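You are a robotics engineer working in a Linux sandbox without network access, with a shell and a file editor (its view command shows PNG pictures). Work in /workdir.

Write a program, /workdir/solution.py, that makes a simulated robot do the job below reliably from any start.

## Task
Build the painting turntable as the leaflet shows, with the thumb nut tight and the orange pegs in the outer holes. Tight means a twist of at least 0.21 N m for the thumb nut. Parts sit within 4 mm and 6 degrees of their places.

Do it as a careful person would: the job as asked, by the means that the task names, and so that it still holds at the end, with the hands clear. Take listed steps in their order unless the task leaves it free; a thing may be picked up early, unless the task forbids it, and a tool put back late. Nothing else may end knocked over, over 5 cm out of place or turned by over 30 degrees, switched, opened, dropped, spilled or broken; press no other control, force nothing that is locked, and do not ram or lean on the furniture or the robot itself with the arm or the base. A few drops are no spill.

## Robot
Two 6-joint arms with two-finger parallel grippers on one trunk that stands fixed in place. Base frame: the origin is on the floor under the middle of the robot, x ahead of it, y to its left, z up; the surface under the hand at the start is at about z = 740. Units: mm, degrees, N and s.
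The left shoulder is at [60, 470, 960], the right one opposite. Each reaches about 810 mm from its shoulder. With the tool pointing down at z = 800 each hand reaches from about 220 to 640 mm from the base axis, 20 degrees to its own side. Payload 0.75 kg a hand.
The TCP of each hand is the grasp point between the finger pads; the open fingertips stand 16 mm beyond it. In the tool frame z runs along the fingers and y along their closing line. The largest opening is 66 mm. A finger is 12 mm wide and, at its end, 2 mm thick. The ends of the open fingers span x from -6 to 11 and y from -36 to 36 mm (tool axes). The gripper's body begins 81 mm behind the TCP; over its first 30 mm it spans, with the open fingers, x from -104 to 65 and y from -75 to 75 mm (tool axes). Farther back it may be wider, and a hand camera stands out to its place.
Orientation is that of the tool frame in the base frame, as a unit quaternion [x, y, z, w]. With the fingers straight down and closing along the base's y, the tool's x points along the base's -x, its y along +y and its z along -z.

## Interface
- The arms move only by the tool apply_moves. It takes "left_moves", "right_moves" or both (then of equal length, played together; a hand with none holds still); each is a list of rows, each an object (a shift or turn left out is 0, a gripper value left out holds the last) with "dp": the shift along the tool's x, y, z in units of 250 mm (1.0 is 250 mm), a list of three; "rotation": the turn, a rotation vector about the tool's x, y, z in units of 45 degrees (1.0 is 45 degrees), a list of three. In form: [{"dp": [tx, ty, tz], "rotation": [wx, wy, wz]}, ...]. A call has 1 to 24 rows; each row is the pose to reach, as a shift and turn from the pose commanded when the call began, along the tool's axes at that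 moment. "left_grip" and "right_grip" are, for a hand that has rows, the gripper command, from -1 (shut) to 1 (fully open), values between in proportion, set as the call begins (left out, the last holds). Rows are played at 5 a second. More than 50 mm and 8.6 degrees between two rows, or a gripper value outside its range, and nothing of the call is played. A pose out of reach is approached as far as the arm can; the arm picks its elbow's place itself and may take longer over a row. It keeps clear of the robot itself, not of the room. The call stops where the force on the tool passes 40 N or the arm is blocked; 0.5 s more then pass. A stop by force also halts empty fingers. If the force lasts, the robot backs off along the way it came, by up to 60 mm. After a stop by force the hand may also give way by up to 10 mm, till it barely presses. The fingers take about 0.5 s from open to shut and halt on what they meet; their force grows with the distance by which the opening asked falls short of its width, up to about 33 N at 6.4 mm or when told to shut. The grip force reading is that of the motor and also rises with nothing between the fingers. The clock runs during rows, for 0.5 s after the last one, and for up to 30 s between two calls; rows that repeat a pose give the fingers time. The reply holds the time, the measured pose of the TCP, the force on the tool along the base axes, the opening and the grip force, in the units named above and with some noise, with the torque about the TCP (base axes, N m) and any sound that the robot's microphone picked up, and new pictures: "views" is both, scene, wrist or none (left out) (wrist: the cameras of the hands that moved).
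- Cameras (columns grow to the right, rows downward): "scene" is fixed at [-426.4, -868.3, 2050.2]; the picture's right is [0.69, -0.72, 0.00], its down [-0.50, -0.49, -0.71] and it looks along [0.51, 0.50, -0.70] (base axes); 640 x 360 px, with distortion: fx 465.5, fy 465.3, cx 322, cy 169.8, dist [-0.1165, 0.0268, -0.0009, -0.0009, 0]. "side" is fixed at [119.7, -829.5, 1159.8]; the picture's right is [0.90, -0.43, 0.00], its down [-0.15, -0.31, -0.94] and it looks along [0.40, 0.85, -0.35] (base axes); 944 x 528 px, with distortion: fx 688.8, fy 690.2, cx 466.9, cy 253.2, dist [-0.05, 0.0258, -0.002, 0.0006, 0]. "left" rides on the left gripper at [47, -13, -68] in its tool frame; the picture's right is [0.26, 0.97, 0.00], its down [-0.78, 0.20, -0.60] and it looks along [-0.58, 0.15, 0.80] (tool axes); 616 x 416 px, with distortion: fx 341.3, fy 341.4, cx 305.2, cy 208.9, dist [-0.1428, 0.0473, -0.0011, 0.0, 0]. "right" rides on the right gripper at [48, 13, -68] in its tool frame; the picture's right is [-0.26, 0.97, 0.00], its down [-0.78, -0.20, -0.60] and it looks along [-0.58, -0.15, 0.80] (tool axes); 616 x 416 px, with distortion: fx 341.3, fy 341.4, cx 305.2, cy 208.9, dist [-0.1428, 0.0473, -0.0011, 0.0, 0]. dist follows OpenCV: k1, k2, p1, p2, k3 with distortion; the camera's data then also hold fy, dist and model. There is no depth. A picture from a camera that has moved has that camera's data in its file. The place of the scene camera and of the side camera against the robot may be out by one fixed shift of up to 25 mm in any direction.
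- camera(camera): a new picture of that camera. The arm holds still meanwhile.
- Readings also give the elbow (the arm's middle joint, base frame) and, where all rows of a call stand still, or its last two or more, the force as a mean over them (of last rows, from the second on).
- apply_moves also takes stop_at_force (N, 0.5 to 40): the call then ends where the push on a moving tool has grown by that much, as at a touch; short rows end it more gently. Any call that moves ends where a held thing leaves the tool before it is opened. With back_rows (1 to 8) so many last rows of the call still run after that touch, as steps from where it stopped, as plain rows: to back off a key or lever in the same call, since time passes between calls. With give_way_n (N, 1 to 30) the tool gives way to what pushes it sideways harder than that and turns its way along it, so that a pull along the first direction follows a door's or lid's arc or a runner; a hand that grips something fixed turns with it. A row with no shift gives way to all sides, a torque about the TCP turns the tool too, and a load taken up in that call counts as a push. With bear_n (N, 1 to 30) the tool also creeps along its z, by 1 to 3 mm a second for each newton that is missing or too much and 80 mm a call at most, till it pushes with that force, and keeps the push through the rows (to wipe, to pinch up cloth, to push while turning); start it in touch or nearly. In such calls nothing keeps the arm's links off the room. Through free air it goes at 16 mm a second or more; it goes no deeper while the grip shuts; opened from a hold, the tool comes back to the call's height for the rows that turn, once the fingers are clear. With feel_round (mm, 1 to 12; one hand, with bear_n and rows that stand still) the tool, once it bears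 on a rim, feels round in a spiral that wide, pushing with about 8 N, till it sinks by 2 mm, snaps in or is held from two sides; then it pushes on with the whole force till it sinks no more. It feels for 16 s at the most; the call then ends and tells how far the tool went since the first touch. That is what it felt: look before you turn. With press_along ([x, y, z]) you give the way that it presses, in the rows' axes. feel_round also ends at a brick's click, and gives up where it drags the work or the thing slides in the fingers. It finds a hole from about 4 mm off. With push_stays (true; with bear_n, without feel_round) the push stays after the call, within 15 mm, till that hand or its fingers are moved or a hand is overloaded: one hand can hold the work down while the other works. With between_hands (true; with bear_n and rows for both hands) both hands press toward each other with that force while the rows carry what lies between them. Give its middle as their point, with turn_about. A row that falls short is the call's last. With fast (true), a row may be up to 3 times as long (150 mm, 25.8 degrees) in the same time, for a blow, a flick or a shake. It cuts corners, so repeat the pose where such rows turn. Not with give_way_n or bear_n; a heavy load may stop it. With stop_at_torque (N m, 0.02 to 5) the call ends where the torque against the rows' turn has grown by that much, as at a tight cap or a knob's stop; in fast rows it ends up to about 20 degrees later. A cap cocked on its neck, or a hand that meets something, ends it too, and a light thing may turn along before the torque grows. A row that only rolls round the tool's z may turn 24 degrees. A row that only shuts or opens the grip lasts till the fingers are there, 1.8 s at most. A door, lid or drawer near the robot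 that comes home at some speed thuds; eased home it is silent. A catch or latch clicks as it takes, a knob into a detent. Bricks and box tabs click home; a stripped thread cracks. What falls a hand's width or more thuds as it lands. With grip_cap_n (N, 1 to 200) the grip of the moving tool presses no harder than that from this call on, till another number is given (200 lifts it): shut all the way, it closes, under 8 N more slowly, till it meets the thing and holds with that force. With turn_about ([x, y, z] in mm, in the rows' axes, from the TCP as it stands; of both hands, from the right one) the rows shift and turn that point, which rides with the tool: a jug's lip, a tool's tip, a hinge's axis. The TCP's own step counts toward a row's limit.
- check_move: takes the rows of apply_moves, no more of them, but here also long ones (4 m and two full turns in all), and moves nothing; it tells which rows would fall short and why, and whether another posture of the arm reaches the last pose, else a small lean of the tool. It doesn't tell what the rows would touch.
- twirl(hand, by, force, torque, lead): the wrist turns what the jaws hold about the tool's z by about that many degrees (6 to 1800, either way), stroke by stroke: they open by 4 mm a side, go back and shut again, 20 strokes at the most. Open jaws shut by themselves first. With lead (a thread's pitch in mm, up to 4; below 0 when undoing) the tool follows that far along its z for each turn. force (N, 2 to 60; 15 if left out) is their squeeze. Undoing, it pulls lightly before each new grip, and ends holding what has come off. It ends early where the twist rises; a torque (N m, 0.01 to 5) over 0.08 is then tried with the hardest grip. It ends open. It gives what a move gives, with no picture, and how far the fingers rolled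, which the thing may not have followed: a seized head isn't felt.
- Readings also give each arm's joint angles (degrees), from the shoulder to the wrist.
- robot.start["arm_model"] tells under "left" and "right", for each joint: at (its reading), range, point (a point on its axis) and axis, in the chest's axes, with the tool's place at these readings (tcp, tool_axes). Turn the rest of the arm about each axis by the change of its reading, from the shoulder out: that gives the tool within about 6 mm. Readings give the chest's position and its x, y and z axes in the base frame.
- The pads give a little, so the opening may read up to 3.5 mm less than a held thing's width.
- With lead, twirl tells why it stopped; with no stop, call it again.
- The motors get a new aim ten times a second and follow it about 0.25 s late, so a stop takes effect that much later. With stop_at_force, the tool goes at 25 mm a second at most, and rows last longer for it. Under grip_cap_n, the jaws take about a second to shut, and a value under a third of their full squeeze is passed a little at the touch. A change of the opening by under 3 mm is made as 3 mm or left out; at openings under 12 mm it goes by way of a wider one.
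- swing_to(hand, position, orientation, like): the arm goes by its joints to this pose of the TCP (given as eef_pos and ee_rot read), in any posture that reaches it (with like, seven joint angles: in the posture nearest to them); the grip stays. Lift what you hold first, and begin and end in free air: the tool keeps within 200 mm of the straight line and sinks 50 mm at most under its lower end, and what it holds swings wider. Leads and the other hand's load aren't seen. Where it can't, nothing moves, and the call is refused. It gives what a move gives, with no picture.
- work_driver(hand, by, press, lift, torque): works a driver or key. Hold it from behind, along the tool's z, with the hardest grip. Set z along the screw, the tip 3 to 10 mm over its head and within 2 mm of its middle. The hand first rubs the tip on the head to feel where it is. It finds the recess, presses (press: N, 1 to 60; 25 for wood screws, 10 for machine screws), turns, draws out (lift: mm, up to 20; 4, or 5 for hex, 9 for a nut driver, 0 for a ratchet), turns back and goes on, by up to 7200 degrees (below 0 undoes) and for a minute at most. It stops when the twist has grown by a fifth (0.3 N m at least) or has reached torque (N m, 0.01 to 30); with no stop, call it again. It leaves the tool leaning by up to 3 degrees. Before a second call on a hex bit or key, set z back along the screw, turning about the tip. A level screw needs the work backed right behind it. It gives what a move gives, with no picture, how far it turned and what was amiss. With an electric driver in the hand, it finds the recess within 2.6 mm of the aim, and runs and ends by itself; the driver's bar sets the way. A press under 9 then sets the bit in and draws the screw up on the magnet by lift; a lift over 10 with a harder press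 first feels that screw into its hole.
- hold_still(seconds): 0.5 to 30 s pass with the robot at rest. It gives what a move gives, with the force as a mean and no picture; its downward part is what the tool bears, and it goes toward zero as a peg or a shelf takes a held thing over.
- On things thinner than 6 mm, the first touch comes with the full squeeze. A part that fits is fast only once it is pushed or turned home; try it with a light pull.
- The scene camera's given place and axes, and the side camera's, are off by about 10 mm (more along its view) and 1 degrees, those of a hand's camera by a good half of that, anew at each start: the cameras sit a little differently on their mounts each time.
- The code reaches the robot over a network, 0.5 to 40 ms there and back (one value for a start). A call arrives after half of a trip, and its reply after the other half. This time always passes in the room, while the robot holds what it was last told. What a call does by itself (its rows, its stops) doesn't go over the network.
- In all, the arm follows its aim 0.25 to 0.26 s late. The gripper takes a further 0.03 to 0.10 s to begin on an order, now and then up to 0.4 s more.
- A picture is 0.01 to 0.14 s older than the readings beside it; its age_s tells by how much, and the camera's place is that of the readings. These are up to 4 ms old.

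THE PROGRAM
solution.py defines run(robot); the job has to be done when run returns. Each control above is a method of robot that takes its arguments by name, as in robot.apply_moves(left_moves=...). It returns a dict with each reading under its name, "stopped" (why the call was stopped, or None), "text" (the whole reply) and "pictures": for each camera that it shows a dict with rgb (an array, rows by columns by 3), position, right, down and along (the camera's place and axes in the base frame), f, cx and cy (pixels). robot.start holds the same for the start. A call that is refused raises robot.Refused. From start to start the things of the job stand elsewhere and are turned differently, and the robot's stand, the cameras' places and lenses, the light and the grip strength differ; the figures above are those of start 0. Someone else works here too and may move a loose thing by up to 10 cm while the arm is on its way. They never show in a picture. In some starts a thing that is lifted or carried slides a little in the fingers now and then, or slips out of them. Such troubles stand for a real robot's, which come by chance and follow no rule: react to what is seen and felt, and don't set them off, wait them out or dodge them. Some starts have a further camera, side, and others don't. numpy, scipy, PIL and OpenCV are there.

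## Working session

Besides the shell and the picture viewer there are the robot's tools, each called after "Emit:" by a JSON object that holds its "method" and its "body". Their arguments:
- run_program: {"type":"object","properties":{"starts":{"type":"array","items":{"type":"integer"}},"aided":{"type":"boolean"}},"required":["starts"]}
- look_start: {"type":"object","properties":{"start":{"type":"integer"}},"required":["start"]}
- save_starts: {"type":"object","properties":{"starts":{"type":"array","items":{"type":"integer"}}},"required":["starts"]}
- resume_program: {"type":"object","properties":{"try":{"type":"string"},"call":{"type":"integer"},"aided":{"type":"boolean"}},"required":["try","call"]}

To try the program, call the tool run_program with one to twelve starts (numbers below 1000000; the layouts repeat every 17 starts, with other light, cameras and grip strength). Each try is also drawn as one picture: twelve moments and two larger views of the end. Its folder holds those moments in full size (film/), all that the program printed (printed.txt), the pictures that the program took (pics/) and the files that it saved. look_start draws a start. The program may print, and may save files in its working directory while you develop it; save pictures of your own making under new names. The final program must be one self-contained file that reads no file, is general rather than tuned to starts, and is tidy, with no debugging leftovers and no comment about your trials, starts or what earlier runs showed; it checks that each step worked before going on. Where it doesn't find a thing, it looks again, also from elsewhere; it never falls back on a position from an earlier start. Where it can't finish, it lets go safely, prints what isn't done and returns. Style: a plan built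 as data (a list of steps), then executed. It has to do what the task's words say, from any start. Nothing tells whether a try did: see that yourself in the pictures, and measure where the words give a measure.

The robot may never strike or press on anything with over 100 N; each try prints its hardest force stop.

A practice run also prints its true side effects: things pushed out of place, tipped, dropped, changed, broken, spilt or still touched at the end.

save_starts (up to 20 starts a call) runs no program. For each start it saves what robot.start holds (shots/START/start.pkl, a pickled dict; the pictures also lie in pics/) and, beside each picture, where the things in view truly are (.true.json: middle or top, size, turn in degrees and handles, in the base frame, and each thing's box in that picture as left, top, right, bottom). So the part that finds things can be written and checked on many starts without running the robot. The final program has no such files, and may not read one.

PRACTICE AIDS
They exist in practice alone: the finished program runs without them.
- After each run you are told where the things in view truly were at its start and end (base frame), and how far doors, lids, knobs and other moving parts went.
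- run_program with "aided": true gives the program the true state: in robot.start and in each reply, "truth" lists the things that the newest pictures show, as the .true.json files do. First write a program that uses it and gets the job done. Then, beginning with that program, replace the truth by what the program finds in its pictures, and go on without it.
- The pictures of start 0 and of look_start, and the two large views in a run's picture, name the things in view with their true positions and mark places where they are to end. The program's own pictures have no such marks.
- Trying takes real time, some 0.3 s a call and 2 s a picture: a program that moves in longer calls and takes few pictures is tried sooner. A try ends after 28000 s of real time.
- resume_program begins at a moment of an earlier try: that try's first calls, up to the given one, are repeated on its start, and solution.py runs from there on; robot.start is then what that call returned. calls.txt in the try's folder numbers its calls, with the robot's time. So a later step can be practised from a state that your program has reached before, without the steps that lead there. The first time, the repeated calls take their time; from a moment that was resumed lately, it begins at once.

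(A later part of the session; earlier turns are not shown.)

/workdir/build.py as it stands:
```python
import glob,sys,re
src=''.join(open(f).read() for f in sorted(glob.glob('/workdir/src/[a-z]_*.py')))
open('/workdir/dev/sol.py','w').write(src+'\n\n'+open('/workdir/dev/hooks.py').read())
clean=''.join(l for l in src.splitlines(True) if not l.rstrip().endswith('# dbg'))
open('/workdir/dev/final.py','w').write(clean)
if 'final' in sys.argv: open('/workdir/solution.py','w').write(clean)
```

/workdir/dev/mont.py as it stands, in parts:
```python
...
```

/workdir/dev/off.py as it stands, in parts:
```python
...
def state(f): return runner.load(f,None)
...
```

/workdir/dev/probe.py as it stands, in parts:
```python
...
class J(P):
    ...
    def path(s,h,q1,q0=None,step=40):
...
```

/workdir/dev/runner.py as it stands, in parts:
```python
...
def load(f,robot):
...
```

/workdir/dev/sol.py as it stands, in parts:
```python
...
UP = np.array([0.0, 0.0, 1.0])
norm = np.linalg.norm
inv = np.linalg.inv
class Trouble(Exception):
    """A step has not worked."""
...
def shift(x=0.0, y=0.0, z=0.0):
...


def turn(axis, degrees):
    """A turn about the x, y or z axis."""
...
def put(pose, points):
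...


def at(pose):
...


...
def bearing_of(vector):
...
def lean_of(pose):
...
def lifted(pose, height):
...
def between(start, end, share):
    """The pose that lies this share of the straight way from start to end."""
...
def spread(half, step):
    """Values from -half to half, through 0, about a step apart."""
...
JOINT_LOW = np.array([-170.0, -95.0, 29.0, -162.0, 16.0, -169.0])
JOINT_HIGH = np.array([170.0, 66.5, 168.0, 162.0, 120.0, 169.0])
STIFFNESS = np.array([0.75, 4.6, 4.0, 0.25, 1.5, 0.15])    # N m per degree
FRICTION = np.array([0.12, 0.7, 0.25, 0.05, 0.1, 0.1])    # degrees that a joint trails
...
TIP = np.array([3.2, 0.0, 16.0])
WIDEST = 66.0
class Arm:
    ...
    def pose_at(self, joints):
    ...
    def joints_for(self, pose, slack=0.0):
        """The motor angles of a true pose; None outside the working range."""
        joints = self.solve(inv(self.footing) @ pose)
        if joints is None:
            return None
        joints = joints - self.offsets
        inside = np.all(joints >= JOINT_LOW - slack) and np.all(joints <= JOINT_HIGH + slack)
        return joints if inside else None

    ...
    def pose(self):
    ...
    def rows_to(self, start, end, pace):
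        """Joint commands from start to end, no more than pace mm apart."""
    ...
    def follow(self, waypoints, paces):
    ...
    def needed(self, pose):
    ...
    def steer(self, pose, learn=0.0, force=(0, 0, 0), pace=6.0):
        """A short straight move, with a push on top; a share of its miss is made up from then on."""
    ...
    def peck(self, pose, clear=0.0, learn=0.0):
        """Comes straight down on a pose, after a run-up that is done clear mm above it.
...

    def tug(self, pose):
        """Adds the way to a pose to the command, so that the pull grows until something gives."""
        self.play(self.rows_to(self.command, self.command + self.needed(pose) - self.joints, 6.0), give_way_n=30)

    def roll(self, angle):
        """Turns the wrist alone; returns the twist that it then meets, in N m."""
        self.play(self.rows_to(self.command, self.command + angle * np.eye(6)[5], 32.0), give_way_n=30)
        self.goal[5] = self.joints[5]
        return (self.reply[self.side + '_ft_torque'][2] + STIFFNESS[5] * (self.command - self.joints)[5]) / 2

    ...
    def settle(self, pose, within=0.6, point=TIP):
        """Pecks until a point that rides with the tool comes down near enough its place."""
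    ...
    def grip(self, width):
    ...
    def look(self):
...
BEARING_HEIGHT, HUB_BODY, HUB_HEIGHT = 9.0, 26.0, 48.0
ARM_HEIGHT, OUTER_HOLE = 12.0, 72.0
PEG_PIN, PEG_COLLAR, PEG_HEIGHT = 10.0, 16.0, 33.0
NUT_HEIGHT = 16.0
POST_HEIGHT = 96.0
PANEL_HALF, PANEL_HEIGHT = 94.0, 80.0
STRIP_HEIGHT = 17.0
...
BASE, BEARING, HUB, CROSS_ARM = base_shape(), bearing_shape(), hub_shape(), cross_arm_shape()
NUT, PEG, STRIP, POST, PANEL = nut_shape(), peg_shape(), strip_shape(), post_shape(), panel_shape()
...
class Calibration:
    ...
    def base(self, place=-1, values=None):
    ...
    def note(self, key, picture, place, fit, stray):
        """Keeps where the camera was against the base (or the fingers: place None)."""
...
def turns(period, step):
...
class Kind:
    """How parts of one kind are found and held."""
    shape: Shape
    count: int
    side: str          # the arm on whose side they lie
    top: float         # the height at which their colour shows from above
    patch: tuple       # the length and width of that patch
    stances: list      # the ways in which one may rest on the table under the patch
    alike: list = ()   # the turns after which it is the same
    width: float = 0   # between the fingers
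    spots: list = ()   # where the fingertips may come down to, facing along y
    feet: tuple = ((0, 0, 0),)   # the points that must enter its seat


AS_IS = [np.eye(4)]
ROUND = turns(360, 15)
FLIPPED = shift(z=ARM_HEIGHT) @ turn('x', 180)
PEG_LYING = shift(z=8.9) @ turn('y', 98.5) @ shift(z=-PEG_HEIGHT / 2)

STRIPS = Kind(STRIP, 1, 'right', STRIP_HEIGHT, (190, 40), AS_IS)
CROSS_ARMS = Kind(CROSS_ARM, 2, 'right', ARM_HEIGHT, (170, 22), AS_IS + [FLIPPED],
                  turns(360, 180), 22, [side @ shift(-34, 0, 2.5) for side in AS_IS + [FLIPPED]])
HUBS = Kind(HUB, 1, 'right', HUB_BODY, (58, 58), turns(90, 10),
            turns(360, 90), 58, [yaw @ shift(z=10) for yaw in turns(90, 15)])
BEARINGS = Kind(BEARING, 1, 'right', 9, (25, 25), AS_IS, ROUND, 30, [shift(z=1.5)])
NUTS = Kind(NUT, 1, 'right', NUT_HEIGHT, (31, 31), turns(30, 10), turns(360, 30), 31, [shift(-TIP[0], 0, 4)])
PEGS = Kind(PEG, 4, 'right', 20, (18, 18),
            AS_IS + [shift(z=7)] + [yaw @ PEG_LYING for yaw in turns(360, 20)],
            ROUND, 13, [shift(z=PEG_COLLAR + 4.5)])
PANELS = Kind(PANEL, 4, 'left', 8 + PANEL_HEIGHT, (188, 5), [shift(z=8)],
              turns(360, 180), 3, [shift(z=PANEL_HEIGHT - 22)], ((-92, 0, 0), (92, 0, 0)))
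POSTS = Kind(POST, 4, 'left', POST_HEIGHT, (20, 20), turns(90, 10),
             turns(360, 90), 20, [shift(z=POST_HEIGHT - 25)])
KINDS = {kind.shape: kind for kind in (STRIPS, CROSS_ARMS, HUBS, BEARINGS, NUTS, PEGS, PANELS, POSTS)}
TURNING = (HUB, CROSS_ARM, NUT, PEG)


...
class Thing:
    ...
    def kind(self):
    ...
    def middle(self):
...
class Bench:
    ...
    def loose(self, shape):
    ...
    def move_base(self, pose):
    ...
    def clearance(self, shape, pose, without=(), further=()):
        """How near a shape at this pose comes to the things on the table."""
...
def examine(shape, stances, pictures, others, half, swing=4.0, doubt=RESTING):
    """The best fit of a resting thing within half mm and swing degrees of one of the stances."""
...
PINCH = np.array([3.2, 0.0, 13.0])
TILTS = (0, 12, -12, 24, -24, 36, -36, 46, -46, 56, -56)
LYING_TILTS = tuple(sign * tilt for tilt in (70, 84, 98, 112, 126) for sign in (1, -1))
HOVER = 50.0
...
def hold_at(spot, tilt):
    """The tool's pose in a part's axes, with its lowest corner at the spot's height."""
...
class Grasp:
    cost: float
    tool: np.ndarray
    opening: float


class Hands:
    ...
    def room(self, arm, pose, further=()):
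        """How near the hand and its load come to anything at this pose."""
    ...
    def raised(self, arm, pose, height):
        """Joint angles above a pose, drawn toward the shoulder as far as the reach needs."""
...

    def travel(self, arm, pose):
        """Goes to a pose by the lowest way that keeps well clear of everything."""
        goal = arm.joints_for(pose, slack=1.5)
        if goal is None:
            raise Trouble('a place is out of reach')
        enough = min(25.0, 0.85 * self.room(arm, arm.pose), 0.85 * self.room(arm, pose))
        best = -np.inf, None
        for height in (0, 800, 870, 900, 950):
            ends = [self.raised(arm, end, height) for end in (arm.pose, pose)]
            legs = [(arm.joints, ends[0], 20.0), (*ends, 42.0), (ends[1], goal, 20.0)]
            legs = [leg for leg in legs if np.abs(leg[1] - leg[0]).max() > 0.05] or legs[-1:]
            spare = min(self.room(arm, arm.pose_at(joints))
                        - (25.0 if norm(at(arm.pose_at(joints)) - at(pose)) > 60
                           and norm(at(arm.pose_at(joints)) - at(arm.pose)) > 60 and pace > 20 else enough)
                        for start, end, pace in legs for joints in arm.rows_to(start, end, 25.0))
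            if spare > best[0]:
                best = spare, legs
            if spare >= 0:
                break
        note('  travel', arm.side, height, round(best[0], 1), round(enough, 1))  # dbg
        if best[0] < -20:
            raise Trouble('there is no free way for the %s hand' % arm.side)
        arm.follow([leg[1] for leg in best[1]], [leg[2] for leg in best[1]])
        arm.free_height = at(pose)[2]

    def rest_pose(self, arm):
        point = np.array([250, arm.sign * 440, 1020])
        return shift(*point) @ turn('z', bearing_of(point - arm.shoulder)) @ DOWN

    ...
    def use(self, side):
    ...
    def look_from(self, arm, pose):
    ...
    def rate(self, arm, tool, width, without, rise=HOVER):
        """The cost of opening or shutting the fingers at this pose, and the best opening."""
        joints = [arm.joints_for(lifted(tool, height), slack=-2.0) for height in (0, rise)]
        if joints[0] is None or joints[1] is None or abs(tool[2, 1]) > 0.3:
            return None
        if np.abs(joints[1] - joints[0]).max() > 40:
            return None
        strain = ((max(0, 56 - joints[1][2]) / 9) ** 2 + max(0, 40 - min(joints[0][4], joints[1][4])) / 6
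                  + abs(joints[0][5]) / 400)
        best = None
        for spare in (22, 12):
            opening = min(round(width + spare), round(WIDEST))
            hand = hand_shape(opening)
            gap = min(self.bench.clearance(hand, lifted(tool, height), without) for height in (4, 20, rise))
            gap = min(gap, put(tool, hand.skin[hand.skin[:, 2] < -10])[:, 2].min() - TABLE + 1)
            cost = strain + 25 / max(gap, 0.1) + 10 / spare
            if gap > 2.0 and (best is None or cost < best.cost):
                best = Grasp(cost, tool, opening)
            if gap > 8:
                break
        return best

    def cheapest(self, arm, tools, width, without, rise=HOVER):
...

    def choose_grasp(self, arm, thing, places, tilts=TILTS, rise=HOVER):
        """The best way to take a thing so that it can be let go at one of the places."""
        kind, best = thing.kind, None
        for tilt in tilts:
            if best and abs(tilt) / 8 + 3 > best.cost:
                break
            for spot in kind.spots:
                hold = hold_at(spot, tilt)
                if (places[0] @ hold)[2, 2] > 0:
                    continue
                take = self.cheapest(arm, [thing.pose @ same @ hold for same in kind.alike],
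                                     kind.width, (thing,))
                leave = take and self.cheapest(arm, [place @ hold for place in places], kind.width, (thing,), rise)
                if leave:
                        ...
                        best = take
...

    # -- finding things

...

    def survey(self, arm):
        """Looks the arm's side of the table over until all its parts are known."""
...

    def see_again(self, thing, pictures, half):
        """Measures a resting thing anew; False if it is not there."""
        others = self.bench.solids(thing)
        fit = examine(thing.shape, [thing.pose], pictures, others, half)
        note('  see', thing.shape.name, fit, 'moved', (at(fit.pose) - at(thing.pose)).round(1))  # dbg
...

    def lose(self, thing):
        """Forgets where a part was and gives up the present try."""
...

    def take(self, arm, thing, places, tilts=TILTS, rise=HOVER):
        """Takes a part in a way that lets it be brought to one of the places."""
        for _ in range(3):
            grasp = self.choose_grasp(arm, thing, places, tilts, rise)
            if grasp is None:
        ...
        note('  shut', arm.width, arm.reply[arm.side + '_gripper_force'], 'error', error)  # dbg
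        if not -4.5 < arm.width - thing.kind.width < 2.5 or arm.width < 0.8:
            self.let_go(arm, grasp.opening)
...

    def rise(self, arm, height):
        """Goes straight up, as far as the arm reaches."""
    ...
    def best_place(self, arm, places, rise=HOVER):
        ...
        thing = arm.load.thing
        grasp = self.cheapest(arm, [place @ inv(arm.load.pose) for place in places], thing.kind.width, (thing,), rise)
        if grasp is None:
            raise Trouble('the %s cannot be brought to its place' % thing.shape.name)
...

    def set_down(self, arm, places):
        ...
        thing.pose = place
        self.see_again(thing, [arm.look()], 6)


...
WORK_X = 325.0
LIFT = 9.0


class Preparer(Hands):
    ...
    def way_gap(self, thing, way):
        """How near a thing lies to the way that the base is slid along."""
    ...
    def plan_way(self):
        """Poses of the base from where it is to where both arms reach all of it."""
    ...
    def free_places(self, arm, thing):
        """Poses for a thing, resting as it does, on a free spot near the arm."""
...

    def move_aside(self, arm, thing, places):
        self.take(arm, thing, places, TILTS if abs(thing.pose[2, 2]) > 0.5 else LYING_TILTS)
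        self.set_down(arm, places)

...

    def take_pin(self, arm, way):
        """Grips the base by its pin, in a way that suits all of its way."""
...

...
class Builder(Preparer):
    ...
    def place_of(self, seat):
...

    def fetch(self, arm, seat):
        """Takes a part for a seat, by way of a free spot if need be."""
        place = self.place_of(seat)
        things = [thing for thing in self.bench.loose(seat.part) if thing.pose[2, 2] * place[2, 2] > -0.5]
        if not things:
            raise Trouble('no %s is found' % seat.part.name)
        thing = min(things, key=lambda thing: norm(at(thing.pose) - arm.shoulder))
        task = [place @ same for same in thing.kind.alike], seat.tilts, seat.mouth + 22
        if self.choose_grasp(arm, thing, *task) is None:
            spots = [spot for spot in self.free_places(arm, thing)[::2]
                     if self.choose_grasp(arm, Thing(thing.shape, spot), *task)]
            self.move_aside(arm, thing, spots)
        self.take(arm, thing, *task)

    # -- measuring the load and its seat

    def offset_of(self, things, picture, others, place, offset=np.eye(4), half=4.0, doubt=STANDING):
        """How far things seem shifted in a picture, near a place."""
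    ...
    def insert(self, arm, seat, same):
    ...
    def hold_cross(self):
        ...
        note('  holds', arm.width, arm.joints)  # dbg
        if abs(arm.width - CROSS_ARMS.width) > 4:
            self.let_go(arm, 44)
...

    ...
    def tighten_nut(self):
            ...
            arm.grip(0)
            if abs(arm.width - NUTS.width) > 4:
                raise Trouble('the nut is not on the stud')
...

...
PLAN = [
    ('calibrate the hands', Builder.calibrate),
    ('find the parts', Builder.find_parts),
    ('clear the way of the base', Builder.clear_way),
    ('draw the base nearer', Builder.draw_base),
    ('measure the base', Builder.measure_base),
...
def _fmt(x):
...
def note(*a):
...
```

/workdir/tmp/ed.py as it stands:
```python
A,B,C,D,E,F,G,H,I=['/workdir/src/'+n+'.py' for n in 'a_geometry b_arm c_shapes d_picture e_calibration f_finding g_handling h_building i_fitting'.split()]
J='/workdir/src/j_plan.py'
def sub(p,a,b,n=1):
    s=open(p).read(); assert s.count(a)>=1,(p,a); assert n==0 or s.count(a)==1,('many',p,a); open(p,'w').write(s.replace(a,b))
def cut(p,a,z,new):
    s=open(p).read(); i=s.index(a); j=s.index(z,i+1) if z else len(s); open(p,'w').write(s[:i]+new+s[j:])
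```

Emit:
{"method": "save_starts", "body": {"starts": [0,1,2,3,4,5,6,7,8,9,10,11,12,13,14,15,16]}}

```text
shots/0: start.pkl, 
shots/1: start.pkl, 
shots/2: start.pkl, 
shots/3: start.pkl, pics/000_scene.true.json, pics/000_right.true.json, pics/000_left.true.json, pics/000_side.true.json
shots/4: start.pkl, pics/000_scene.true.json, pics/000_right.true.json, pics/000_left.true.json, pics/000_side.true.json
shots/5: start.pkl, pics/000_scene.true.json, pics/000_right.true.json, pics/000_left.true.json, pics/000_side.true.json
shots/6: start.pkl, 
shots/7: start.pkl, 
shots/8: start.pkl, 
shots/9: start.pkl, pics/000_scene.true.json, pics/000_right.true.json, pics/000_left.true.json, pics/000_side.true.json
shots/10: start.pkl, 
shots/11: start.pkl, 
shots/12: start.pkl, pics/000_scene.true.json, pics/000_right.true.json, pics/000_left.true.json, pics/000_side.true.json
shots/13: start.pkl, pics/000_scene.true.json, pics/000_right.true.json, pics/000_left.true.json, pics/000_side.true.json
shots/14: start.pkl, 
shots/15: start.pkl, 
shots/16: start.pkl, 
```

```bash
cd /workdir && cat dev/dbg.py | head -40; grep -l "bench_" tmp/*.py; cat tmp/z1.py tmp/z2.py; for s in 7 8 9 10 11 12 13 14 15 16 18 19; do ls runs/045_start$s/state_2* ; done
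```

```text
import os
os.environ.setdefault('OMP_NUM_THREADS','1'); os.environ.setdefault('OPENBLAS_NUM_THREADS','1')
import sys,pickle,glob,time
from sol import *
from mont import mont
cv2.setNumThreads(1)
np.set_printoptions(suppress=True,precision=2,linewidth=200)
def bgr(p,g=.6): return np.ascontiguousarray((255*(p.rgb[...,::-1]/255.)**g).astype('u1'))
def draw(im,p,shape,pose,col=(0,0,255),others=NO_SOLIDS,s=1,o=(0,0)):
    si=Sight(p,shape,pose,others)
    for u in p.project(put(pose,si.edges[:,:3])):
        u=(u-o+.5)*s-.5; cv2.circle(im,(int(u[0]*16),int(u[1]*16)),10 if s==1 else 18,col,-1,cv2.LINE_AA,4)
    return im
def maskline(im,p):
    cv2.drawContours(im,cv2.findContours(p.free,1,2)[0],-1,(255,255,0),1); return im
def crop(p,shape,pose,size=300,others=NO_SOLIDS,pad=1.25,text='',dots=True,centre=None,half=None):
    u=p.project(shape.points_at(pose)); u=np.clip(u,0,[616,416]); c=(u.min(0)+u.max(0))/2; h=max(np.ptp(u,axis=0).max()/2*pad,15)
    if centre is not None: c=p.project(np.array(centre,float)); h=half*p.scale(np.array(centre,float))
    s=size/2/h; o=c-h; M=np.array([[s,0,(-o[0]+.5)*s-.5],[0,s,(-o[1]+.5)*s-.5]]); im=cv2.warpAffine(bgr(p),M,(size,size),flags=cv2.INTER_CUBIC)
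    if dots: draw(im,p,shape,pose,others=others,s=s+1e-6,o=o)
    cv2.putText(im,text,(2,12),0,.42,(0,255,255),1); return im
DATA={int(f.split('start')[1].split('/')[0]):f for f in sorted(glob.glob('/workdir/runs/01[012]_*/data.pkl'))}
def load(n):
    st,out=pickle.load(open(DATA[n],'rb'))
    class R: start=st
    A={s:Arm(R,s) for s in('right','left')}; P=[]
    for s,t,r in out:
        A[s].read(r); p=Picture(A[s]); p.tag=t; p.truth=r.get('truth',[]); P.append(p)
    return A,P
def loadc(n):
    A,P=load(n); c=pickle.load(open(f'/workdir/tmp/cal_{n}.pkl','rb'))
    for s,a in A.items(): a.offsets,a.mount=c[s]
    for p in P: p.place()
    C=Calibration(list(A.values())); C.base=lambda: c['base']
    for a in A.values(): C.see_white([p for p in P if p.arm is a and p.tag=='cal'])
    return A,P,c['base']
def truth(n):
    import json
    try: return json.load(open(f'/workdir/shots/{n%17}/pics/000_scene.true.json'))['things']
    except Exception: return []
tmp/t10.py
tmp/t11.py
tmp/w1.py
tmp/w2.py
tmp/w3.py
tmp/z2.py
import sys; sys.path.insert(0,'/workdir/dev')
from off import *
ims=[]
for f in ['0205_load_post','0328_post','0291_fitted_post','0222_fitted_post']:
    p,items,o=snapload(f'/workdir/runs/032_start5/snaps/{f}.pkl')
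    ims.append(rect(p,items[0][1]@shift(z=96),(15,15),20,grid=5,g=.6))
cv2.imwrite('/workdir/tmp/a.png',np.vstack([np.hstack(ims[:2]),np.hstack(ims[2:])]))
import sys; sys.path.insert(0,'/workdir/dev')
from off import *
ims=[]
for n in (20,22,21):
    A,P,base=loadc(n); b=bench_of(n)
    pan=sorted(b.loose(PANEL),key=lambda t:at(t.pose)[1])
    best=[]
    for t in (pan[0],pan[-1]):
      for p in P:
        for sx in (-1,1):
            c=put(t.pose,[sx*88,0,74]); e=put(inv(t.pose),at(p.pose)); d=unit(at(p.pose)-c)
            if p.in_view(put(t.pose,cuboid([sx*75,sx*100],[0],[62,85]))).all():
                best.append((abs(d@t.pose[:3,1])*p.scale(c),id(p),sx,p,t,np.sign(e[1])))
    best.sort(key=lambda x:-x[0])
    for w,_,sx,p,t,sg in best[:2]:
        f=refine([(p,PANEL)],t.pose,[2,2,2,.5,.5,1])
        print(n,w,f.match)
        ims.append(rect(p,f.pose@shift(sx*85,sg*1.5,70)@turn('x',90),(15,15),15,grid=5,g=.6))
cv2.imwrite('/workdir/tmp/a.png',np.vstack([np.hstack(ims[:3]),np.hstack(ims[3:])]))
runs/045_start7/state_2_68.pkl
runs/045_start8/state_2_117.pkl
runs/045_start9/state_2_67.pkl
runs/045_start10/state_2_68.pkl
runs/045_start11/state_2_68.pkl
runs/045_start12/state_2_68.pkl
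runs/045_start13/state_2_67.pkl
runs/045_start14/state_2_68.pkl
runs/045_start15/state_2_68.pkl
runs/045_start16/state_2_68.pkl
runs/045_start18/state_2_68.pkl
runs/045_start19/state_2_68.pkl
```

```bash
cd /workdir && cat > tmp/h2.py <<'E'
import sys; sys.path.insert(0,'/workdir/dev')
from off import *
F={}
for f in sorted(glob.glob('/workdir/runs/0[4-9]*/state_2_*.pkl')): F[int(f.split('start')[1].split('/')[0])%17]=f
def get(k):
    b=state(F[k])
    for a in b.arms.values(): a.__dict__.setdefault('footing',np.eye(4)); a.__dict__.setdefault('station',None)
    return b
if __name__=='__main__':
  for k in sorted(F):
    b=get(k); out=[]
    for t in b.bench.things:
        if t.shape in KINDS and t.shape is not STRIP:
            arm=b.arms[t.kind.side]; r=norm((t.middle-arm.shoulder)[:2])
            if r>660 or r<300: out.append('%s(%.0f %.0f) r%.0f'%(t.shape.name,*t.middle[:2],r))
    print(k,out)
E
python3 tmp/h2.py; grep -n "out of reach\|fall" runs/0[0-2]*/printed.txt | head
```

```text
0 ['post(759 354) r708', 'peg(696 -264) r669']
1 []
2 ['cross arm(352 -413) r297', 'peg(743 -235) r722']
3 ['post(725 248) r701', 'post(790 298) r750']
4 ['peg(753 -334) r707', 'peg(699 -227) r684']
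5 ['thumb nut(692 -202) r686']
7 ['post(757 328) r711', 'peg(786 -362) r734', 'peg(722 -231) r704']
8 ['thumb nut(666 -176) r673']
9 ['post(697 270) r668', 'thumb nut(750 -276) r717', 'peg(732 -231) r713']
10 ['hub(779 -294) r740', 'bearing(347 -432) r290']
11 ['peg(756 -260) r727']
12 ['post(730 329) r684', 'post(730 384) r676', 'thumb nut(737 -314) r695']
13 ['post(793 337) r745', 'thumb nut(684 -142) r705']
14 ['post(792 345) r742']
15 ['post(727 350) r678', 'post(794 259) r764', 'thumb nut(717 -295) r680', 'peg(684 -137) r708']
16 ['post(750 321) r706', 'cross arm(768 -370) r715', 'thumb nut(719 -208) r710']
runs/003_start3/printed.txt:21:right hand out of reach, approached as far as the arm can: row 5 (row 5: the arm is stretched; short by 14.0 mm and 0.0 degrees)
runs/003_start3/printed.txt:25:dict_keys(['stopped', 'text', 'time_s', 'left_eef_pos', 'left_ee_rot', 'left_force', 'left_ft_torque', 'left_gripper_width', 'left_gripper_force', 'left_joint angles', 'left_elbow', 'right_eef_pos', 'right_ee_rot', 'right_force', 'right_ft_torque', 'right_gripper_width', 'right_gripper_force', 'right_joint angles', 'right_elbow', 'right hand out of reach, approached as far as the arm can', "right joints allow a turn about the tool's z of", 'chest position', 'chest axes', 'truth', 'pictures'])
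runs/004_start3/printed.txt:56:56 right [590.  10. 870.] err [  4.9 -17.2  20.4] [ 0.84 -0.58  0.28] None 46.8 F [-2.9, -3.2, 4.7] [44.6, 69.2, 0.0, 12.8, -14.8, 65.3, 26.8] 66.0 [('right hand out of reach, approached as far as the arm can', 'row 3 (row 3: joint 2 at its end (1 is at the shoulder); short by 22.0 mm and 0.0 degrees)')]
runs/004_start3/printed.txt:57:57 right [660. -80. 940.] err [-47.3  49.9 -57.8] [-0.    0.15 -0.55] None 47.6 F [0.5, 0.1, 0.0] [42.0, 70.5, 0.0, 11.4, -13.8, 65.9, 24.5] 66.0 [('right hand out of reach, approached as far as the arm can', 'row 1 (row 1: joint 2 at its end (1 is at the shoulder); short by 11.0 mm and 0.0 degrees)')]
runs/004_start3/printed.txt:58:58 right [620.  10. 940.] err [ -9.5 -40.1 -65. ] [-0.57  0.9  -0.32] None 48.4 F [0.5, 0.4, -1.1] [42.1, 70.9, 0.0, 11.6, -13.7, 66.2, 24.4] 66.0 [('right hand out of reach, approached as far as the arm can', 'row 1 (row 1: joint 2 at its end (1 is at the shoulder); short by 33.0 mm and 0.0 degrees)')]
runs/004_start3/printed.txt:59:59 right [ 670.  -70. 1000.] err [ -59.6   39.1 -125.7] [-0.77  1.23  0.11] None 49.1 F [0.2, 0.9, -3.7] [42.0, 70.9, 0.0, 11.6, -13.1, 66.5, 23.6] 66.0 [('right hand out of reach, approached as far as the arm can', 'row 1 (row 1: joint 2 at its end (1 is at the shoulder); short by 25.0 mm and 0.0 degrees)')]
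runs/004_start3/printed.txt:60:60 right [ 620.   20. 1000.] err [  -9.8  -51.2 -123.9] [-0.77  1.23  0.11] None 49.9 F [0.7, 0.3, -2.9] [42.0, 70.8, 0.0, 11.5, -13.1, 66.7, 23.6] 66.0 [('right hand out of reach, approached as far as the arm can', 'row 1 (row 1: joint 2 at its end (1 is at the shoulder); short by 31.0 mm and 0.0 degrees)')]
```

```bash
cd /workdir && cp -r src tmp/src_v5 && cat > tmp/e6.py <<'E'
import sys; sys.path.insert(0,'/workdir/tmp')
from ed import *
sub(B,"JOINT_HIGH = np.array([170.0, 66.5, 168.0, 162.0, 120.0, 169.0])\n",
"JOINT_HIGH = np.array([170.0, 68.6, 168.0, 162.0, 120.0, 169.0])\nSLACK = np.array([1.0, 0.2, 1.0, 1.0, 1.0, 1.0])\n")
sub(B,"inside = np.all(joints >= JOINT_LOW - slack) and np.all(joints <= JOINT_HIGH + slack)",
"inside = np.all(joints >= JOINT_LOW - slack * SLACK) and np.all(joints <= JOINT_HIGH + slack * SLACK)")
cut(B,"    def tug(self, pose):","    def roll(","")
cut(F,"    width: float = 0 ","    feet: tuple",'''    grips: list = ()   # its width between the fingers, and where their tips come down to, facing along y
    far_grips: list = ()   # further ones, good enough to draw it nearer
''')
cut(F,"STRIPS = Kind(","KINDS = ",'''STRIPS = Kind(STRIP, 1, 'right', STRIP_HEIGHT, (190, 40), AS_IS)
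CROSS_ARMS = Kind(CROSS_ARM, 2, 'right', ARM_HEIGHT, (170, 22), AS_IS + [FLIPPED], turns(360, 180),
                  [(ARM_WIDTH, side @ shift(-34, 0, 2.5)) for side in AS_IS + [FLIPPED]],
                  [(ARM_WIDTH, side @ shift(-60, 0, 2.5)) for side in AS_IS + [FLIPPED]])
HUBS = Kind(HUB, 1, 'right', HUB_BODY, (58, 58), turns(90, 10), turns(360, 90),
            [(58, yaw @ shift(z=10)) for yaw in turns(90, 15)],
            [(8, yaw @ shift(z=HUB_BODY + 10)) for yaw in turns(90, 15)])
BEARINGS = Kind(BEARING, 1, 'right', 9, (25, 25), AS_IS, ROUND, [(30, shift(z=1.5))])
NUTS = Kind(NUT, 1, 'right', NUT_HEIGHT, (31, 31), turns(30, 10), turns(360, 30),
            [(NUT_WIDTH, shift(-TIP[0], 0, 4))], [(NUT_WIDTH, yaw @ shift(z=7)) for yaw in turns(30, 10)])
PEGS = Kind(PEG, 4, 'right', 20, (18, 18), AS_IS + [shift(z=7)] + [yaw @ PEG_LYING for yaw in turns(360, 20)],
            ROUND, [(13, shift(z=PEG_COLLAR + 4.5))])
PANELS = Kind(PANEL, 4, 'left', 8 + PANEL_HEIGHT, (188, 5), [shift(z=8)], turns(360, 180),
              [(3, shift(z=PANEL_HEIGHT - 22))], feet=((-92, 0, 0), (92, 0, 0)))
POSTS = Kind(POST, 4, 'left', POST_HEIGHT, (20, 20), turns(90, 10), turns(360, 90),
             [(20, shift(z=POST_HEIGHT - 25))], [(20, shift(z=POST_HEIGHT - 14))])
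''')
sub(C,"ARM_HEIGHT, OUTER_HOLE = 12.0, 72.0","ARM_HEIGHT, ARM_WIDTH, OUTER_HOLE = 12.0, 22.0, 72.0")
sub(C,"NUT_HEIGHT = 16.0","NUT_HEIGHT, NUT_WIDTH = 16.0, 31.0")
sub(I,"CROSS_ARMS.width","ARM_WIDTH"); sub(I,"NUTS.width","NUT_WIDTH")
sub(G,"    tool: np.ndarray\n    opening: float\n","    tool: np.ndarray\n    width: float\n    opening: float\n")
sub(G,"best = Grasp(cost, tool, opening)","best = Grasp(cost, tool, width, opening)")
cut(G,"    def choose_grasp(","    # -- finding things",'''    def choose_grasp(self, arm, thing, places, tilts=TILTS, rise=HOVER, grips=None):
        """The best way to take a thing so that it can be let go at one of the places."""
        best = None
        for tilt, (width, spot) in itertools.product(tilts, grips or thing.kind.grips):
            hold = hold_at(spot, tilt)
            if (best and abs(tilt) / 8 + 3 > best.cost) or (places[0] @ hold)[2, 2] > 0:
                continue
            take = self.cheapest(arm, [thing.pose @ same @ hold for same in thing.kind.alike], width, (thing,))
            leave = take and self.cheapest(arm, [place @ hold for place in places], width, (thing,), rise)
            if leave:
                take.cost += leave.cost + abs(tilt) / 8
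                if best is None or take.cost < best.cost:
                    best = take
        return best

''')
sub(G,"def take(self, arm, thing, places, tilts=TILTS, rise=HOVER):","def take(self, arm, thing, places, *how):")
sub(G,"grasp = self.choose_grasp(arm, thing, places, tilts, rise)","grasp = self.choose_grasp(arm, thing, places, *how)")
sub(G,"arm.width - thing.kind.width <","arm.width - grasp.width <")
sub(G,"for place in places], thing.kind.width, (thing,), rise)\n        if grasp is None","for place in places], arm.load.width, (thing,), rise)\n        if grasp is None")
sub(G,"TILTS = (0, 12, -12, 24, -24, 36, -36, 46, -46, 56, -56)","TILTS = (0, 12, -12, 24, -24, 36, -36, 44, -44, -49, -53, -57)")
sub(H,"        self.take(arm, thing, places, TILTS if abs(thing.pose[2, 2]) > 0.5 else LYING_TILTS)\n",
'''        how = TILTS if abs(thing.pose[2, 2]) > 0.5 else LYING_TILTS, HOVER
        if self.choose_grasp(arm, thing, places, *how) is None:
            how += (thing.kind.far_grips,)
        self.take(arm, thing, places, *how)
''')
cut(G,"    def travel(self, arm, pose):","    def rest_pose(",'''    def routes(self, arm, pose):
        """Ways to a pose, as joint angles to pass: ever higher ones, then with the hand drawn in."""
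        for height in (0, 800, 870, 900, 950):
            yield [self.raised(arm, end, height) for end in (arm.pose, pose)]
        folded = arm.joints_for(self.rest_pose(arm))[1:]
        for height in (900, 0):
            first, last = [self.raised(arm, end, height) for end in (arm.pose, pose)]
            yield [first, np.r_[first[0], folded], np.r_[last[0], folded], last]

    def travel(self, arm, pose):
        """Goes to a pose by the first way that keeps well clear of everything."""
        goal, ends = arm.needed(pose), np.array([at(arm.pose), at(pose)])
        enough = min(25.0, 0.85 * self.room(arm, arm.pose), 0.85 * self.room(arm, pose))

        def spare(joints, pace):
            tool = arm.pose_at(joints)
            under_way = pace > 20 and norm(ends - at(tool), axis=1).min() > 60
            return self.room(arm, tool) - (25.0 if under_way else enough)

        best = -np.inf, None
        for route in self.routes(arm, pose):
            legs = list(zip([arm.joints] + route, route + [goal], [20.0] + [42.0] * (len(route) - 1) + [20.0]))
            legs = [leg for leg in legs if np.abs(leg[1] - leg[0]).max() > 0.05] or legs[-1:]
            least = min(spare(joints, pace) for start, end, pace in legs for joints in arm.rows_to(start, end, 25.0))
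            best = max(best, (least, legs), key=lambda entry: entry[0])
            if least >= 0:
                break
        note('  travel', arm.side, len(best[1]), round(best[0], 1), round(enough, 1))  # dbg
        if best[0] < -20:
            raise Trouble('there is no free way for the %s hand' % arm.side)
        arm.follow([leg[1] for leg in best[1]], [leg[2] for leg in best[1]])
        arm.free_height = at(pose)[2]

''')
E
python3 tmp/e6.py && python3 build.py && grep -n "\.width" src/*.py | grep -v "arm.width\|self.width\|picture" ; cat > tmp/h3.py <<'E'
import sys; sys.path.insert(0,'/workdir/tmp')
from h2 import *
ks=[int(x) for x in sys.argv[1:]] or sorted(F)
for k in ks:
    b=get(k); way=b.plan_way(); b.bench.move_base(way[-1]); out=[]
    seats={}
    for st in PLAN:
        if len(st)>2: seats.setdefault(st[2].part,[]).append(st[2])
    for t in list(b.bench.things):
        if t.shape in KINDS and t.shape not in (STRIP,PANEL):
            arm=b.arms[t.kind.side]; r=norm((t.middle-arm.shoulder)[:2])
            if r>640 or r<300 or abs(t.pose[2,2])<.5:
                places=b.free_places(arm,t)
                how=TILTS if abs(t.pose[2,2])>.5 else LYING_TILTS,HOVER
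                g=b.choose_grasp(arm,t,places,*how); far=''
                if g is None: g=b.choose_grasp(arm,t,places,*how,t.kind.far_grips); far='FAR'
                print(k,t.shape.name,'r%.0f l%.0f'%(r,lean_of(t.pose)),far,g and ('%.1f l%.0f'%(g.cost,180-lean_of(g.tool)),arm.joints_for(g.tool).round(0),g.opening),flush=True)
E
time python3 tmp/h3.py
```

```text
src/g_handling.py:314:        grasp = self.cheapest(arm, [place @ inv(arm.load.pose) for place in places], arm.load.width, (thing,), rise)
0 post r708 l0  ('12.8 l57', array([-22.,  65.,  44.,  65.,  44., -85.]), 42)
0 thumb nut r651 l0  ('7.7 l24', array([25., 60., 53.,  6., 45., -5.]), 53)
0 peg r669 l0  ('8.1 l36', array([ 11.,  59.,  55.,  34.,  41., -50.]), 35)
1 post r656 l0  ('8.7 l36', array([-14.,  53.,  57.,  27.,  45., -59.]), 42)
2 post r650 l0  ('7.3 l24', array([-7., 54., 51., -5., 52.,  8.]), 42)
2 cross arm r297 l0  ('4.1 l12', array([ 10.,  21., 130.,   4.,  42.,   4.]), 44)
2 thumb nut r650 l0  ('6.1 l24', array([ 20.,  59.,  53.,  10.,  45., -20.]), 53)
2 peg r722 l0  ('12.0 l44', array([ 15.,  65.,  47.,  24.,  28., 148.]), 35)
3 post r701 l0  ('11.2 l44', array([-21.,  55.,  56.,  24.,  30., -34.]), 42)
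3 post r750 l0 FAR None
3 thumb nut r659 l0  ('6.5 l24', array([24., 61., 50., -3., 42.,  2.]), 53)
4 post r659 l0  ('7.7 l36', array([-20.,  54.,  55.,  34.,  48., -56.]), 42)
4 peg r707 l0  ('10.4 l36', array([  15.,   66.,   43.,  -15.,   36., -157.]), 35)
4 peg r684 l0  ('8.5 l36', array([ 17.,  62.,  50.,  26.,  38., 135.]), 35)
4 peg r525 l99  ('12.9 l32', array([ 29.,  53.,  70., -37.,  64., -37.]), 35)
5 cross arm r643 l180  ('6.1 l24', array([ 22.,  55.,  62., -22.,  44.,  54.]), 44)
5 bearing r644 l0 FAR None
5 thumb nut r686 l0  ('9.4 l36', array([ 20.,  63.,  51.,  20.,  33., -30.]), 53)
5 peg r653 l0  ('6.3 l24', array([  31.,   59.,   52.,  -10.,   46., -155.]), 35)
7 post r711 l0 FAR ('15.8 l57', array([-22.,  68.,  37.,  55.,  52., -81.]), 42)
7 peg r734 l0  ('14.6 l49', array([  7.,  67.,  45.,  17.,  20., -24.]), 35)
7 peg r704 l0  ('10.0 l36', array([ 18.,  65.,  45.,  11.,  35., 159.]), 35)
8 thumb nut r673 l0  ('10.3 l44', array([ 36.,  63.,  54., -53.,  40.,  77.]), 53)
8 peg r649 l0  ('6.8 l24', array([ 20.,  59.,  52.,  11.,  48., 145.]), 35)
9 post r668 l0  ('10.1 l44', array([ -7.,  56.,  55., -48.,  46.,  74.]), 42)
9 thumb nut r717 l0  ('15.1 l44', array([15., 64., 51.,  3., 20., -2.]), 43)
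9 peg r713 l0  ('12.2 l44', array([ 23.,  65.,  46., -29.,  31.,  44.]), 35)
9 peg r581 l99  ('12.1 l32', array([ 20.,  61.,  54., -32.,  66., -53.]), 35)
9 peg r479 l99  ('12.6 l29', array([ 24.,  50.,  76., -24.,  68., -55.]), 35)
10 hub r740 l0 FAR ('14.0 l49', array([ 13.,  67.,  42.,   9.,  23., -12.]), 30)
10 bearing r290 l0  ('4.1 l12', array([  8.,  25., 124.,  -3.,  44.,  -4.]), 52)
10 peg r654 l0  ('6.2 l24', array([ 18.,  58.,  53.,   6.,  46., 165.]), 35)
11 peg r727 l0  ('12.5 l44', array([18., 67., 43., -6., 26.,  2.]), 35)
12 post r684 l0  ('14.1 l36', array([  -7.,   55.,   53.,  -25.,   41., -145.]), 32)
12 post r676 l0  ('12.5 l57', array([  7.,  65.,  43., -66.,  60.,  92.]), 42)
12 thumb nut r695 l0  ('9.3 l36', array([  9.,  66.,  45.,  21.,  39., -36.]), 53)
13 post r745 l0 FAR None
13 thumb nut r705 l0  ('10.5 l36', array([ 30.,  67.,  42., -14.,  37.,  24.]), 53)
13 peg r650 l0  ('6.1 l24', array([29., 58., 53.,  0., 46., -1.]), 35)
13 peg r597 l98  ('24.1 l31', array([   3.,   57.,   61.,   35.,   56., -116.]), 35)
14 post r742 l0 FAR None
14 thumb nut r652 l0  ('6.2 l24', array([32., 60., 52., -9., 42., 14.]), 53)
14 peg r640 l0  ('6.0 l24', array([17., 56., 57., -3., 40.,  1.]), 35)
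15 post r678 l0  ('8.9 l36', array([-11.,  53.,  58.,   3.,  34.,  -9.]), 42)
15 post r764 l0 FAR None
15 cross arm r652 l0  ('7.0 l24', array([  6.,  62.,  49., -21.,  55.,  64.]), 44)
15 thumb nut r680 l0  ('8.9 l36', array([ 10.,  62.,  53.,  29.,  35., -44.]), 53)
15 peg r708 l0  ('10.4 l36', array([  31.,   66.,   42.,  -14.,   37., -154.]), 35)
16 post r706 l0  ('14.3 l36', array([-16.,  62.,  41.,  17.,  44., 151.]), 42)
16 cross arm r715 l0 FAR None
16 thumb nut r710 l0  ('11.6 l36', array([22., 68., 41., -1., 34.,  0.]), 53)
real	1m27.845s
user	1m27.639s
sys	0m0.144s
```

```bash
cd /workdir && cat > tmp/e7.py <<'E'
import sys; sys.path.insert(0,'/workdir/tmp')
from ed import *
sub(F,"[(20, shift(z=POST_HEIGHT - 25))], [(20, shift(z=POST_HEIGHT - 14))])",
"[(20, shift(z=POST_HEIGHT - 25))],\n             [(20 * np.abs(yaw[0]).sum(), yaw @ shift(z=POST_HEIGHT - 15)) for yaw in turns(90, 15)])")
sub(G,"if not -4.5 < arm.width - grasp.width < 2.5 or arm.width < 0.8:","if not 0.65 * grasp.width - 1 < arm.width < grasp.width + 2.5:")
sub(G,"def see_again(self, thing, pictures, half):","def see_again(self, thing, pictures, half, yaws=AS_IS):")
sub(G,"examine(thing.shape, [thing.pose], pictures, others, half)","examine(thing.shape, [thing.pose @ yaw for yaw in yaws], pictures, others, half)")
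sub(G,"self.see_again(thing, [arm.look()], 6)","self.see_again(thing, [arm.look()], 6, POSTS.stances if thing.shape is POST else AS_IS)")
sub(G,"44, -44, -49, -53, -57)","44, -44, 49, -49, -53, -57, -62)")
E
python3 tmp/e7.py; python3 build.py; python3 tmp/h3.py 3 7 13 14 15 16 | grep "post\|cross"; cat > tmp/h4.py <<'E'
import sys; sys.path.insert(0,'/workdir/tmp')
from h2 import *
b=get(16)
for t in b.bench.things: print(t.shape.name,sol._fmt(t.pose))
E
python3 tmp/h4.py
```

```text
3 post r701 l0  ('11.2 l44', array([-21.,  55.,  56.,  24.,  30., -34.]), 42)
3 post r750 l0 FAR ('14.7 l62', array([ -6.,  65.,  46., -68.,  27.,  79.]), 50)
7 post r711 l0 FAR ('10.6 l44', array([ -6.,  58.,  49., -31.,  35.,  41.]), 49)
13 post r745 l0 FAR ('14.4 l57', array([-17.,  64.,  45.,  53.,  25., -61.]), 49)
14 post r742 l0 FAR ('13.7 l57', array([ -4.,  63.,  47., -50.,  26.,  62.]), 49)
15 post r678 l0  ('8.9 l36', array([-11.,  53.,  58.,   3.,  34.,  -9.]), 42)
15 post r764 l0 FAR ('19.2 l57', array([-18.,  67.,  38.,  24.,  20., -32.]), 49)
15 cross arm r652 l0  ('7.0 l24', array([  6.,  62.,  49., -21.,  55.,  64.]), 44)
16 post r706 l0  ('14.3 l36', array([-16.,  62.,  41.,  17.,  44., 151.]), 42)
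16 cross arm r715 l0 FAR None
base (555.7 19.1 768.2 y-0.0 l0.0)
robot stand (0.0 0.0 740.0 y0.0 l0.0)
leaflet (713.4 47.9 746.2 y2.6 l0.3)
panel (517.9 256.3 748.0 y173.7 l0.0)
panel (521.9 292.2 748.0 y173.8 l0.0)
panel (510.3 184.7 748.0 y173.7 l0.0)
panel (514.1 220.4 748.0 y173.6 l0.0)
post (750.4 321.4 740.0 y4.7 l0.0)
post (529.3 349.3 740.0 y12.7 l0.0)
post (657.3 340.4 740.0 y78.6 l0.0)
post (478.6 358.6 740.0 y4.8 l0.0)
peg strip (577.8 -424.5 740.0 y23.6 l0.0)
cross arm (569.4 -331.9 752.0 y0.7 l180.0)
cross arm (768.0 -370.3 740.0 y106.8 l0.0)
hub (524.2 -252.4 740.0 y59.5 l0.0)
bearing (396.1 -333.1 740.0 y0.0 l0.0)
thumb nut (719.4 -207.8 740.0 y21.2 l0.0)
peg (599.7 -414.8 747.0 y0.0 l0.0)
peg (559.2 -432.8 747.0 y0.0 l0.0)
peg (608.1 -180.8 740.0 y0.0 l0.0)
peg (564.2 -520.8 740.0 y-0.0 l0.0)
rack (516.0 238.4 740.0 y173.7 l0.0)
```

```bash
cd /workdir && cat > tmp/e8.py <<'E'
import sys; sys.path.insert(0,'/workdir/tmp')
from ed import *
sub(F,"    feet: tuple","    holes: tuple = ()  # where along its x it can be raked nearer with the fingertips\n    feet: tuple")
sub(F,"shift(-60, 0, 2.5)) for side in AS_IS + [FLIPPED]])","shift(-60, 0, 2.5)) for side in AS_IS + [FLIPPED]], (-OUTER_HOLE, OUTER_HOLE))")
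sub(F,"[(30, shift(z=1.5))])","[(30, shift(z=1.5))], holes=(0,))")
sub(F,"[(NUT_WIDTH, yaw @ shift(z=7)) for yaw in turns(30, 10)])","holes=(0,))")
cut(H,"    def move_aside(","    def take_pin(",'''    def rake(self, arm, thing):
        """Draws a flat part a little nearer, with the shut fingertips in one of its holes."""
        top, best = put(thing.pose, thing.shape.skin)[:, 2].max(), (np.inf, None)
        for hole, swing, tilt in itertools.product(thing.kind.holes, spread(40, 10), range(20, 57, 4)):
            point = np.r_[put(thing.pose, (hole, 0, 0))[:2], top]
            outward = shift(*point) @ turn('z', bearing_of(point - arm.shoulder) + swing)
            ends = [hold_at(outward @ shift(-distance), -tilt) for distance in (0, RAKE)]
            grasps = [self.rate(arm, tool, 0, (thing,)) for tool in ends]
            if all(grasps):
                gap = self.bench.clearance(thing.shape, ends[1] @ inv(ends[0]) @ thing.pose, (thing,))
                best = min(best, (sum(grasp.cost for grasp in grasps) - gap / 5, ends), key=lambda entry: entry[0])
        if best[1] is None:
            raise Trouble('there is no way to take the %s' % thing.shape.name)
        start, end = best[1]
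        note('  rake', thing.pose, start, end, best[0])  # dbg
        hold = inv(thing.pose) @ start
        arm.grip(WIDEST)
        if not self.see_again(thing, [self.look_from(arm, lifted(start, HOVER))], 10):
            self.lose(thing)
        arm.grip(0)
        arm.settle(lifted(thing.pose @ hold, 10), 1.0)
        arm.peck(lifted(thing.pose @ hold, -2), 4)
        for share in np.linspace(0, 1, 7):
            arm.steer(lifted(between(thing.pose @ hold, end, share), -2), force=-2 * UP)
        self.rise(arm, 40)
        arm.grip(WIDEST)
        self.bench.things.remove(thing)
        self.survey(arm)

    def move_aside(self, arm, thing, places):
        """Brings a part to one of the places; one that cannot be gripped only comes nearer."""
        tilts = TILTS if abs(thing.pose[2, 2]) > 0.5 else LYING_TILTS
        for grips in (thing.kind.grips, thing.kind.far_grips):
            if grips and self.choose_grasp(arm, thing, places, tilts, HOVER, grips):
                self.take(arm, thing, places, tilts, HOVER, grips)
                return self.set_down(arm, places)
        return self.rake(arm, thing)

    def clear_way(self):
        way = self.plan_way()
        note('way', way[-1])  # dbg
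        for _ in range(12):
            things = [thing for shape in (BEARING, *TURNING) for thing in self.bench.loose(shape)
                      if self.way_gap(thing, way) < min(18, self.way_gap(thing, [self.bench.base.pose]) - 2)]
            if not things:
                return
            arm = self.use('right')
            self.move_aside(arm, things[0], self.free_places(arm, things[0]))
        raise Trouble('the way of the base does not get clear')

''')
sub(H,"LIFT = 9.0\n","LIFT = 9.0    # N with which the hand bears the base while it slides\nRAKE = 55.0\n")
cut(I,"    def fetch(self","    # -- measuring the load",'''    def fetch(self, arm, seat):
        """Takes a part for a seat, by way of a free spot if need be."""
        place = self.place_of(seat)
        task = [place @ same for same in KINDS[seat.part].alike], seat.tilts, seat.mouth + 22
        for _ in range(5):
            things = [thing for thing in self.bench.loose(seat.part) if thing.pose[2, 2] * place[2, 2] > -0.5]
            if not things:
                break
            thing = min(things, key=lambda thing: norm(at(thing.pose) - arm.shoulder))
            if self.choose_grasp(arm, thing, *task):
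                return self.take(arm, thing, *task)
            spots = self.free_places(arm, thing)[::2]
            spots = [spot for spot in spots if self.choose_grasp(arm, Thing(thing.shape, spot), *task)] or spots
            self.move_aside(arm, thing, spots)
        raise Trouble('no %s is at hand' % seat.part.name)

''')
E
python3 tmp/e8.py; python3 build.py; echo '{"tries":3,"state":"/workdir/runs/050_start5/state_23_1028.pkl"}' > dev/cfg.json
```

```text
(no output)
```

Emit:
{"method": "resume_program", "body": {"try": "050_start5", "call": 1028}}

```text
start 5: the program ran to its end; ended at 2409 s after 254 calls; force stops 0; side effects: none; picture: runs/052_start5/film.png
truly, at the start (base frame, mm): ball bearing middle [398.0, 79.0, 744.0], turned 139.0 degrees; turntable hub middle [290.0, -99.0, 764.0], turned -37.0 degrees; cross arm middle [452.0, -211.0, 746.0], turned -19.0 degrees; cross arm middle [682.0, -297.0, 746.0], turned -15.0 degrees; canvas peg middle [411.0, -319.0, 756.0], turned 104.0 degrees; grooved post middle [458.0, 407.0, 788.0], turned -81.0 degrees; splash panel middle [471.0, 308.0, 788.0], turned 11.0 degrees; canvas peg middle [418.0, -372.0, 756.0], turned -11.0 degrees; grooved post middle [624.0, 318.0, 788.0], turned -72.0 degrees; splash panel middle [478.0, 273.0, 788.0], turned 11.0 degrees; canvas peg middle [549.0, -140.0, 756.0], turned -7.0 degrees; grooved post middle [659.0, 256.0, 788.0], turned -86.0 degrees; splash panel middle [485.0, 237.0, 788.0], turned 11.0 degrees; canvas peg middle [637.0, -160.0, 756.0], turned -155.0 degrees; grooved post middle [654.0, 420.0, 788.0], turned -106.0 degrees; splash panel middle [491.0, 202.0, 788.0], turned 11.0 degrees
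truly, at the end (base frame, mm): turntable hub middle [337.0, 46.0, 801.0], turned 76.0 degrees; cross arm middle [337.0, 45.0, 809.0], turned 78.0 degrees; cross arm middle [337.0, 46.0, 809.0], turned -14.0 degrees; canvas peg middle [322.0, -25.0, 820.0], turned 106.0 degrees; grooved post middle [412.0, -74.0, 800.0], turned -14.0 degrees; splash panel middle [316.0, -50.0, 808.0], turned 167.0 degrees; canvas peg middle [352.0, 116.0, 820.0], turned -67.0 degrees; grooved post middle [217.0, -28.0, 800.0], turned 166.0 degrees; splash panel middle [435.0, 23.0, 808.0], turned 77.0 degrees; canvas peg middle [267.0, 63.0, 820.0], turned -6.0 degrees; grooved post middle [262.0, 167.0, 800.0], turned -13.0 degrees; splash panel middle [241.0, 69.0, 808.0], turned -103.0 degrees; canvas peg middle [407.0, 29.0, 820.0], turned -163.0 degrees; grooved post middle [457.0, 121.0, 800.0], turned -104.0 degrees; splash panel middle [360.0, 144.0, 808.0], turned -13.0 degrees; thumb nut middle [337.0, 46.0, 823.0], turned -136.0 degrees
done wall 405 cpu 70 calls 1282
```

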